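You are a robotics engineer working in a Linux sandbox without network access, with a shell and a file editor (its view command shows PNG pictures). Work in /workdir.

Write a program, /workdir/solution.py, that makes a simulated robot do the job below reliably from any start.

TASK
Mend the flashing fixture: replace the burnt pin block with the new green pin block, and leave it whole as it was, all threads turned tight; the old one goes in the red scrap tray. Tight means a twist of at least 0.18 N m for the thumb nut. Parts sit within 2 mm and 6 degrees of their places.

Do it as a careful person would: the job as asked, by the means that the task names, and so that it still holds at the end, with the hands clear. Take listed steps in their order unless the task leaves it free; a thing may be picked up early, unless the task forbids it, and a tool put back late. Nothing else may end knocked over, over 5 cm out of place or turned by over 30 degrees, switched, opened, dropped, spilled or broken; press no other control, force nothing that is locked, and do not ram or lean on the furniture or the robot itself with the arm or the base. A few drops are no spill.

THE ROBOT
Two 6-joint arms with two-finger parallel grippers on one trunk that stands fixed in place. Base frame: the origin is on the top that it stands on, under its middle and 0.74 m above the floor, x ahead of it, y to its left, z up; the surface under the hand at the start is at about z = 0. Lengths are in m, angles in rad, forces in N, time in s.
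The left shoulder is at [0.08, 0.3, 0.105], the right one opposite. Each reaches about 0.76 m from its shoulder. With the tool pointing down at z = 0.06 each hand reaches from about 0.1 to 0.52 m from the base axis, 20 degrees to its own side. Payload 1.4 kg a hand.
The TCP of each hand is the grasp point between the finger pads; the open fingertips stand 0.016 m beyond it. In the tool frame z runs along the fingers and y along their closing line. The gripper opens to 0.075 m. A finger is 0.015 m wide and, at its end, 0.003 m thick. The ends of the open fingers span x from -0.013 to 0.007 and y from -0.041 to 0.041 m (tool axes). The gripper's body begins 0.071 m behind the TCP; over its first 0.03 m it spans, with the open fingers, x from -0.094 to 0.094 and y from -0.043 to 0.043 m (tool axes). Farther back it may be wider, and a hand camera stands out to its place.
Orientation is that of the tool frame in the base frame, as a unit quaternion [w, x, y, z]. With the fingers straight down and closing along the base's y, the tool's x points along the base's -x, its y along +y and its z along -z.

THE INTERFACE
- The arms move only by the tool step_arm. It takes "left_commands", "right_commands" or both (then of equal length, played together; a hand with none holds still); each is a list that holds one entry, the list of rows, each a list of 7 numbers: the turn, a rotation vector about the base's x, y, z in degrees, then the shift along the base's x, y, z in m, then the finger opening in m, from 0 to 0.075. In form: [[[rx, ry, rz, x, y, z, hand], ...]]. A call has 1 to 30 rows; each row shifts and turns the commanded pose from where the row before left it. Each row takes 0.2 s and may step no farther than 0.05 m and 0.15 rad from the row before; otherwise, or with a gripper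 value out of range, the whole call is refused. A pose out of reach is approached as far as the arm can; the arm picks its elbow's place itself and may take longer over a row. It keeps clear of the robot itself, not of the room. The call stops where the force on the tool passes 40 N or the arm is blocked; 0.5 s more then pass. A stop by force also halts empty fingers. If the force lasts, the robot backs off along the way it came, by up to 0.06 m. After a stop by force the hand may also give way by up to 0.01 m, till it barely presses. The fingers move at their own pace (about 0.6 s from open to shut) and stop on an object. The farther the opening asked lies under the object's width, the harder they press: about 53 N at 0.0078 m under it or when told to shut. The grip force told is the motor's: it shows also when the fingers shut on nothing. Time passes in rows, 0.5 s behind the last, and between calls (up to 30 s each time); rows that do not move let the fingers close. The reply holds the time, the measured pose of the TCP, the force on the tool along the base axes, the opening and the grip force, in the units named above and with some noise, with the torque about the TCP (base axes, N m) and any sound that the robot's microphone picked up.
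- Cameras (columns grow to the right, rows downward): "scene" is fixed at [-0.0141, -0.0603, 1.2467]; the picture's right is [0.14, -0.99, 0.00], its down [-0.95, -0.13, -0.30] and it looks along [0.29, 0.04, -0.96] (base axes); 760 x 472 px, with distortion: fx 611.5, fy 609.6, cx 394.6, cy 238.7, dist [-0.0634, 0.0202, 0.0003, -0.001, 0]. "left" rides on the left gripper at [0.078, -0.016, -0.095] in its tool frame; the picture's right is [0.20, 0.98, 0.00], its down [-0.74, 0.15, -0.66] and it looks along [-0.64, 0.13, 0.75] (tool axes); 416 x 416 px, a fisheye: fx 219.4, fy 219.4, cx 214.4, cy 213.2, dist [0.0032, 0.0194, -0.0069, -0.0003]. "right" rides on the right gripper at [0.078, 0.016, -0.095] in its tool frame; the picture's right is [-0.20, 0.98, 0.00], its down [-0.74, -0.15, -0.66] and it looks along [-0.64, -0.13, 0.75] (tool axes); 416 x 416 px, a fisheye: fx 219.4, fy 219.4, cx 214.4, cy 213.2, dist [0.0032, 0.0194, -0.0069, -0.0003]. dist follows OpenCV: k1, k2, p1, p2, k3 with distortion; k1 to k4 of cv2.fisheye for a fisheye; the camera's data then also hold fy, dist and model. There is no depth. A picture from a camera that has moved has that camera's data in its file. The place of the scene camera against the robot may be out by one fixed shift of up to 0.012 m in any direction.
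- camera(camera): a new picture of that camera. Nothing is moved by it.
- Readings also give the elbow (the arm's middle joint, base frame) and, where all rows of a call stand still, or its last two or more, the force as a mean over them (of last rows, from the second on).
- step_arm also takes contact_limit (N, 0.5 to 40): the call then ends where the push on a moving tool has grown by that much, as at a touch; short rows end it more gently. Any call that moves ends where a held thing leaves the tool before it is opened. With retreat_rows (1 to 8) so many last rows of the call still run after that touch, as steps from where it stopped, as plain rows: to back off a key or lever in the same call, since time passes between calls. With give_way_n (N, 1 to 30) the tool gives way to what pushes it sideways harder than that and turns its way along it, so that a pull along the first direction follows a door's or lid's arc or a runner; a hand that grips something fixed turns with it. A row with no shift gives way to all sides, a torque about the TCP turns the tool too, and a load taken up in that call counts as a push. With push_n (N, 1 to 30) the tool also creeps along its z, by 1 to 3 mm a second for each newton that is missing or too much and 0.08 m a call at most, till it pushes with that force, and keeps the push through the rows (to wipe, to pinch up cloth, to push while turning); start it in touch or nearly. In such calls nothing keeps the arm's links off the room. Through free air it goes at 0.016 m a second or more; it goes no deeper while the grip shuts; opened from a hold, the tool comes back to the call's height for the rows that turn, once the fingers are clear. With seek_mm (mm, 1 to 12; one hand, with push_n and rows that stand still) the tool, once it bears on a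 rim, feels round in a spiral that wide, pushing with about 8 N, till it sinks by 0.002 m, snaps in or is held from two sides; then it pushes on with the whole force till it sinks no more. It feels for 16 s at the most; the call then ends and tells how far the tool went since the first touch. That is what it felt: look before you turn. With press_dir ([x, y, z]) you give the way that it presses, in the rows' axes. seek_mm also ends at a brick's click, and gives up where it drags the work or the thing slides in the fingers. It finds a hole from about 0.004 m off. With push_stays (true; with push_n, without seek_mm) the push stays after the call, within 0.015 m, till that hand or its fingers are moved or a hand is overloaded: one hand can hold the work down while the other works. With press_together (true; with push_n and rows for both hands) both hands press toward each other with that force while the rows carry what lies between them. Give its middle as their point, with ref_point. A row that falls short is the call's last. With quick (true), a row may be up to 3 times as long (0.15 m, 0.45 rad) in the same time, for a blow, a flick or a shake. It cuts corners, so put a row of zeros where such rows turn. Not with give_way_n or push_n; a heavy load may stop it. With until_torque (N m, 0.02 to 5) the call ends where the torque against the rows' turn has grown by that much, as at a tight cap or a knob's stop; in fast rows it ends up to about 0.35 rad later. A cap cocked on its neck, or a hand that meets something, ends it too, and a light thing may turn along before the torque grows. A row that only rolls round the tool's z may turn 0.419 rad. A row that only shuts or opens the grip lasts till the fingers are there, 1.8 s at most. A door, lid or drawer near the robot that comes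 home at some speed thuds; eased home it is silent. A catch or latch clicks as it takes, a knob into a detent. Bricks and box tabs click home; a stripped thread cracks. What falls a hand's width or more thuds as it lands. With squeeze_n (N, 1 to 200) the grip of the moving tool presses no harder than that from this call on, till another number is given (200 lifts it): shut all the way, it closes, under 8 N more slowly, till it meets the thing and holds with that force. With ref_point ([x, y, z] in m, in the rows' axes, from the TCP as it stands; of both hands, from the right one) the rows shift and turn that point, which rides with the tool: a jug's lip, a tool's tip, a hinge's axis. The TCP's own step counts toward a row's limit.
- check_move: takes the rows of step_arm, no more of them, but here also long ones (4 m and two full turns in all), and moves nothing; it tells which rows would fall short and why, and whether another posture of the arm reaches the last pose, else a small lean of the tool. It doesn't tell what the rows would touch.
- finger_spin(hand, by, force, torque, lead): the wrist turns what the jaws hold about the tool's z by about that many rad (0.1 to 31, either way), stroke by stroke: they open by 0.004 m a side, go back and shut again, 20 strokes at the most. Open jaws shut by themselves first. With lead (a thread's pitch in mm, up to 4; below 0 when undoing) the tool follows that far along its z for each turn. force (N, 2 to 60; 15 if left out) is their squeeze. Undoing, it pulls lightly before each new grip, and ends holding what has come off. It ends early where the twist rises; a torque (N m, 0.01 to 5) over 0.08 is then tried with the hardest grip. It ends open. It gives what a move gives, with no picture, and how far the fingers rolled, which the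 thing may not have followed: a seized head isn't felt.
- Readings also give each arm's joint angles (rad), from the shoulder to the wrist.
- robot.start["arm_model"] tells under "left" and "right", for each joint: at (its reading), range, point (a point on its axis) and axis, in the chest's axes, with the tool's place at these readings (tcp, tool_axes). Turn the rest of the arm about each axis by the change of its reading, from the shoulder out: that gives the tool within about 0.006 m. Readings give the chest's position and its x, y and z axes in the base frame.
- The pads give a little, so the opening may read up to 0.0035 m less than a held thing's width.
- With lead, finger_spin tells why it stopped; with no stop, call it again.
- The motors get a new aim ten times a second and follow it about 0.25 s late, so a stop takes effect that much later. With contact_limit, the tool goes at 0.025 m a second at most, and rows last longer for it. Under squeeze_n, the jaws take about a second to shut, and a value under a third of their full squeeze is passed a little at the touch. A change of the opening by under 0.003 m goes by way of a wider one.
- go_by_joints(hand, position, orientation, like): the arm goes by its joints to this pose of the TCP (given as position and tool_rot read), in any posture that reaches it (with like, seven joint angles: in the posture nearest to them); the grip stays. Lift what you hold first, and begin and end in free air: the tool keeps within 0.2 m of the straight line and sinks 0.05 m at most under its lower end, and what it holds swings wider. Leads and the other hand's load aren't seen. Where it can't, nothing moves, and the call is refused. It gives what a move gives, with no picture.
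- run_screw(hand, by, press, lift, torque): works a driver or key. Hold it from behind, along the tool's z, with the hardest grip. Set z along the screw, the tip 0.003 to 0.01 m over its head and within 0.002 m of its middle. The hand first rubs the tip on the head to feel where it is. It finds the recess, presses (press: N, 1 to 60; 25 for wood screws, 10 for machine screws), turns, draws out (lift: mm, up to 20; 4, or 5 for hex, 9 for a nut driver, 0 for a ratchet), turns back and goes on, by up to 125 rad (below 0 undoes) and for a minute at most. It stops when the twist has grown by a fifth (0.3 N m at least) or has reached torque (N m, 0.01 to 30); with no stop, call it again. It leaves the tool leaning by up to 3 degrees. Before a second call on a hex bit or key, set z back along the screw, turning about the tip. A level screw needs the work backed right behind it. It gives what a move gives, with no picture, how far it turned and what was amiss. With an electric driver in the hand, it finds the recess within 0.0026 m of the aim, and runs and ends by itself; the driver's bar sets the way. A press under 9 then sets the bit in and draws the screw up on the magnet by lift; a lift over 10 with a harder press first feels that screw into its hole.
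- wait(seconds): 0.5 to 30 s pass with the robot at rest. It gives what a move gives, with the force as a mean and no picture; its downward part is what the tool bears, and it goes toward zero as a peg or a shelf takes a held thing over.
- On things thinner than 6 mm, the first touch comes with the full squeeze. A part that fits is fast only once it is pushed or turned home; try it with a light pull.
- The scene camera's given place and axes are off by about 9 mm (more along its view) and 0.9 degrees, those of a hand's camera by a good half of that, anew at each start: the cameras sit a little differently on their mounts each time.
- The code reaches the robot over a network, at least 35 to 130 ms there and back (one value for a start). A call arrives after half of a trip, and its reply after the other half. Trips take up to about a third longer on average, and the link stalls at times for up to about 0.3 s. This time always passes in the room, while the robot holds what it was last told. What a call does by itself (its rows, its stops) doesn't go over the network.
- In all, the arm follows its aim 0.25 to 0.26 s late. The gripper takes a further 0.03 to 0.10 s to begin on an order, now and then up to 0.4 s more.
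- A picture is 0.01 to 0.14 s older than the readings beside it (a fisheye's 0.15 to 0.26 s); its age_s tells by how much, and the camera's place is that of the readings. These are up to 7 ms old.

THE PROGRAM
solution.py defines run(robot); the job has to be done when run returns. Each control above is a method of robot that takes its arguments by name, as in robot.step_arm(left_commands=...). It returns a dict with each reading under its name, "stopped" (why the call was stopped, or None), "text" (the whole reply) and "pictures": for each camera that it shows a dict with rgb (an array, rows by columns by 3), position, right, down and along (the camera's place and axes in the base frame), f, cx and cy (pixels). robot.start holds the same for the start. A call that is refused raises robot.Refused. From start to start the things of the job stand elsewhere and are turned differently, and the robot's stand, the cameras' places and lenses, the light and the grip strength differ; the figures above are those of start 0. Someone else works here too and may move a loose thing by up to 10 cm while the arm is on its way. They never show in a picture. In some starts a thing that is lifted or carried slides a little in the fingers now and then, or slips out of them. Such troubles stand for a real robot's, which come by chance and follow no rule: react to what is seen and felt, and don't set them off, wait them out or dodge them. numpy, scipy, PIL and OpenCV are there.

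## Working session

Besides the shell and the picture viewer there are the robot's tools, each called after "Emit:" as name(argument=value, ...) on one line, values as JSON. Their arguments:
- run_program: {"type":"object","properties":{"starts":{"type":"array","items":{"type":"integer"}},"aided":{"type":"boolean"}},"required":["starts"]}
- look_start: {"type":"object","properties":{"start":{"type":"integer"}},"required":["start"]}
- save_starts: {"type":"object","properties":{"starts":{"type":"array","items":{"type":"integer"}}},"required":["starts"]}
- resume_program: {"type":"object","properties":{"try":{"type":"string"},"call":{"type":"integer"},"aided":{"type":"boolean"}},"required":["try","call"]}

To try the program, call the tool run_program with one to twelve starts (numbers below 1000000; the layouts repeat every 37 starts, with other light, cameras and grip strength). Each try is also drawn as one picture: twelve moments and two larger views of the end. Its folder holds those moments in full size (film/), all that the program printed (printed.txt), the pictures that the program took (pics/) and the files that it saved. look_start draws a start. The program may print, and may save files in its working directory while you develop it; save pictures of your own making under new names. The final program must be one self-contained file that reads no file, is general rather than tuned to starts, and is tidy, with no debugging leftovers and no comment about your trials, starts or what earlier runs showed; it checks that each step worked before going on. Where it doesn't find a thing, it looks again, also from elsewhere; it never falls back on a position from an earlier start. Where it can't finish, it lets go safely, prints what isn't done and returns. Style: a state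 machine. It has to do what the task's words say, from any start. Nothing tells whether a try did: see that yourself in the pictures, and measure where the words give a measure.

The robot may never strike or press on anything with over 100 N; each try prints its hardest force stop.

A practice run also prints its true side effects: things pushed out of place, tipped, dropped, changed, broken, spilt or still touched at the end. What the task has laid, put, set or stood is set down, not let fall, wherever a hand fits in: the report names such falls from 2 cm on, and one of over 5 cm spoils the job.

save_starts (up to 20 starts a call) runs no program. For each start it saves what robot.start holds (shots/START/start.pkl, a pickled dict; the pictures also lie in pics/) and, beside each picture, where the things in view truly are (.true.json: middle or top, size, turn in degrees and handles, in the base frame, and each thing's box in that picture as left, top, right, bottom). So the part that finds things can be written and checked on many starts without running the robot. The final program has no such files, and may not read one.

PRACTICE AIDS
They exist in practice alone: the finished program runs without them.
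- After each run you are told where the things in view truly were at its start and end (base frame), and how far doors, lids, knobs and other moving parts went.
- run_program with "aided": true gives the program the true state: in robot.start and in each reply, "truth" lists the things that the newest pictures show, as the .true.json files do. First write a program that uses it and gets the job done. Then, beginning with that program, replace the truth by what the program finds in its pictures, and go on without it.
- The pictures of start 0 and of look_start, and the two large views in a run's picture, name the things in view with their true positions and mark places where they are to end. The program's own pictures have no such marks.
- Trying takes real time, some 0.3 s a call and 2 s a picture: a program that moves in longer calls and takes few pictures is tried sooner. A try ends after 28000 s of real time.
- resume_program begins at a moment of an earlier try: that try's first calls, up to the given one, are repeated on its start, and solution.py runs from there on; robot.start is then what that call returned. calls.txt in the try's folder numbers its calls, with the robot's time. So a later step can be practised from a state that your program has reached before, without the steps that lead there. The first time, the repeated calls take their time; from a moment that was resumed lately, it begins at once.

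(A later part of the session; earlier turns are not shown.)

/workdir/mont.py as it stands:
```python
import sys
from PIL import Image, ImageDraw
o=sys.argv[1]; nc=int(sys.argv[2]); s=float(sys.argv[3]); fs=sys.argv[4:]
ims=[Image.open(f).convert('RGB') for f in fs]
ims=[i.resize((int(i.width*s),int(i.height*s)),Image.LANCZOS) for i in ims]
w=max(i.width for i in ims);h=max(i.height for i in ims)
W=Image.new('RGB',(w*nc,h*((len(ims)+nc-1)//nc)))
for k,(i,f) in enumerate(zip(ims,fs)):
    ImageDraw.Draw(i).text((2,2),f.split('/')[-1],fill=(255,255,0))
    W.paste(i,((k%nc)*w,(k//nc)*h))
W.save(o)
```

```bash
cd /workdir; grep -E '^[012] ' runs/004_start1/printed.txt; python3 mont.py v/a.png 5 0.8 $(ls runs/004_start1/pics/*right.png | (head -15; )) $(ls runs/004_start1/pics/*right.png | tail -4)  $(ls runs/004_start1/pics/*left.png | tail -6)
```

```text
0 1 [0.3313, 0.04, 0.1254] [0.822, 0.726, 0.0, 0.824, 1.487, 1.564, 0.812] [-2.3, -1.8, -2.0]
0 1 [0.3313, 0.04, 0.1255] [0.822, 0.726, 0.0, 0.824, 1.489, 1.564, 0.812] [-2.0, -2.8, -1.2]
0 1 [0.3325, 0.0404, 0.1257] [0.82, 0.733, 0.0, 0.812, 1.492, 1.564, 0.81] [-2.7, -3.0, -2.1]
0 1 [0.3336, 0.0405, 0.1257] [0.819, 0.737, 0.0, 0.805, 1.496, 1.564, 0.81] [-2.8, -3.7, -1.0]
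0 1 [0.3344, 0.0413, 0.1259] [0.819, 0.745, 0.0, 0.789, 1.503, 1.564, 0.81] [-3.7, -2.1, -1.9]
0 -1 [0.3343, 0.0412, 0.126] [0.819, 0.745, 0.0, 0.789, 1.503, 1.564, 0.81] [-1.8, -1.6, -0.1]
0 -1 [0.3328, 0.0409, 0.1246] [0.82, 0.744, 0.0, 0.798, 1.503, 1.564, 0.81] [2.0, 1.2, 0.4]
0 -1 [0.3303, 0.0386, 0.1223] [0.82, 0.738, 0.0, 0.815, 1.503, 1.564, 0.81] [1.1, 0.5, 0.6]
0 -1 [0.3304, 0.0387, 0.1224] [0.82, 0.74, 0.0, 0.815, 1.503, 1.564, 0.81] [-0.4, 0.5, -1.2]
0 -1 [0.3283, 0.0384, 0.1224] [0.824, 0.73, 0.0, 0.833, 1.496, 1.564, 0.812] [3.7, 2.0, 1.0]
0 -1 [0.3283, 0.0385, 0.1224] [0.824, 0.73, 0.0, 0.833, 1.494, 1.564, 0.812] [3.3, 1.4, 1.6]
0 -1 [0.3275, 0.0391, 0.1227] [0.826, 0.73, 0.0, 0.833, 1.496, 1.564, 0.812] [2.2, 1.4, -0.4]
0 -1 [0.3255, 0.0387, 0.1224] [0.829, 0.721, 0.0, 0.846, 1.489, 1.564, 0.812] [2.3, 2.7, 1.3]
0 1 [0.3271, 0.0396, 0.1239] [0.827, 0.723, 0.0, 0.838, 1.489, 1.564, 0.812] [-1.8, -1.2, -2.1]
0 1 [0.3277, 0.0391, 0.1241] [0.826, 0.723, 0.0, 0.838, 1.489, 1.564, 0.812] [-0.8, -1.4, -1.3]
0 1 [0.3292, 0.0399, 0.1257] [0.824, 0.723, 0.0, 0.829, 1.491, 1.564, 0.812] [-2.8, -2.3, -1.5]
1 1 [0.3291, 0.0407, 0.1256] [0.826, 0.724, 0.0, 0.826, 1.491, 1.564, 0.812] [-3.1, -2.9, -1.5]
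1 1 [0.3302, 0.0423, 0.1258] [0.827, 0.731, 0.0, 0.815, 1.491, 1.564, 0.812] [-3.3, -2.9, -2.0]
1 1 [0.3302, 0.0439, 0.1268] [0.829, 0.74, 0.0, 0.794, 1.501, 1.564, 0.812] [-0.6, -0.2, 0.1]
1 1 [0.3305, 0.0439, 0.1259] [0.829, 0.744, 0.0, 0.792, 1.501, 1.564, 0.812] [-2.5, -2.8, -1.4]
1 1 [0.3299, 0.0451, 0.1262] [0.833, 0.747, 0.0, 0.785, 1.504, 1.564, 0.812] [-2.3, -3.1, -0.7]
1 -1 [0.33, 0.0446, 0.1261] [0.831, 0.747, 0.0, 0.787, 1.504, 1.564, 0.812] [1.0, -0.1, 0.7]
1 -1 [0.3287, 0.0422, 0.1232] [0.829, 0.745, 0.0, 0.801, 1.504, 1.564, 0.812] [2.3, 2.7, 1.7]
1 -1 [0.3287, 0.0422, 0.1232] [0.829, 0.745, 0.0, 0.803, 1.504, 1.564, 0.812] [2.5, 3.4, 0.3]
1 -1 [0.328, 0.0401, 0.1231] [0.827, 0.738, 0.0, 0.815, 1.504, 1.564, 0.812] [3.0, 2.8, 1.3]
1 -1 [0.3278, 0.0388, 0.1229] [0.826, 0.731, 0.0, 0.826, 1.499, 1.564, 0.812] [2.6, 2.7, 1.4]
1 -1 [0.3278, 0.0388, 0.123] [0.826, 0.731, 0.0, 0.826, 1.499, 1.564, 0.812] [1.9, 3.5, 1.3]
1 -1 [0.3279, 0.0374, 0.1227] [0.824, 0.724, 0.0, 0.84, 1.492, 1.564, 0.812] [3.2, 2.6, 0.3]
1 -1 [0.3282, 0.0366, 0.1224] [0.82, 0.719, 0.0, 0.85, 1.489, 1.564, 0.812] [1.9, 3.7, 1.0]
1 1 [0.3278, 0.0371, 0.1226] [0.822, 0.719, 0.0, 0.846, 1.489, 1.564, 0.812] [-0.4, -0.3, -2.3]
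1 1 [0.329, 0.0384, 0.1245] [0.822, 0.721, 0.0, 0.838, 1.489, 1.564, 0.812] [-2.1, -0.8, -1.4]
1 1 [0.3303, 0.0408, 0.1257] [0.824, 0.726, 0.0, 0.824, 1.489, 1.564, 0.812] [-2.5, -2.6, -1.4]
2 1 [0.3302, 0.0415, 0.1268] [0.826, 0.73, 0.0, 0.815, 1.494, 1.564, 0.812] [-3.1, -3.4, -0.9]
2 1 [0.3303, 0.0412, 0.1275] [0.824, 0.73, 0.0, 0.81, 1.497, 1.564, 0.812] [-2.5, -2.6, -0.6]
2 1 [0.3299, 0.0408, 0.1281] [0.824, 0.73, 0.0, 0.808, 1.499, 1.564, 0.812] [-2.1, -2.9, -1.1]
2 1 [0.3304, 0.0409, 0.1299] [0.824, 0.733, 0.0, 0.794, 1.51, 1.564, 0.812] [-3.1, -1.4, -1.5]
2 1 [0.33, 0.0401, 0.1303] [0.824, 0.733, 0.0, 0.792, 1.513, 1.564, 0.812] [-2.3, -2.2, -1.5]
2 -1 [0.3298, 0.0404, 0.1302] [0.824, 0.733, 0.0, 0.792, 1.513, 1.564, 0.812] [-1.7, -2.3, -0.8]
2 -1 [0.3291, 0.0394, 0.1288] [0.824, 0.733, 0.0, 0.799, 1.513, 1.564, 0.812] [0.4, 0.3, 0.3]
2 -1 [0.3285, 0.039, 0.1273] [0.824, 0.733, 0.0, 0.806, 1.511, 1.564, 0.812] [1.8, 1.2, 1.1]
2 -1 [0.3279, 0.0383, 0.1235] [0.824, 0.731, 0.0, 0.824, 1.503, 1.564, 0.812] [1.3, 0.9, 0.7]
2 -1 [0.3284, 0.0388, 0.1235] [0.824, 0.731, 0.0, 0.826, 1.497, 1.564, 0.812] [1.6, 1.7, 1.3]
2 -1 [0.3284, 0.0388, 0.1235] [0.824, 0.731, 0.0, 0.826, 1.497, 1.564, 0.812] [1.9, 1.2, 0.7]
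2 -1 [0.3283, 0.0394, 0.1221] [0.826, 0.73, 0.0, 0.833, 1.492, 1.564, 0.812] [2.9, 1.9, 1.6]
2 -1 [0.3282, 0.0392, 0.1203] [0.826, 0.73, 0.0, 0.84, 1.487, 1.564, 0.812] [2.8, 2.5, 1.0]
2 1 [0.3281, 0.0393, 0.1204] [0.826, 0.73, 0.0, 0.84, 1.485, 1.564, 0.812] [2.1, 1.4, 0.8]
2 1 [0.3288, 0.0394, 0.1209] [0.824, 0.73, 0.0, 0.838, 1.487, 1.564, 0.812] [1.6, 1.5, -0.8]
2 1 [0.3289, 0.0396, 0.1213] [0.824, 0.73, 0.0, 0.836, 1.487, 1.564, 0.812] [0.4, -0.6, -1.7]
```

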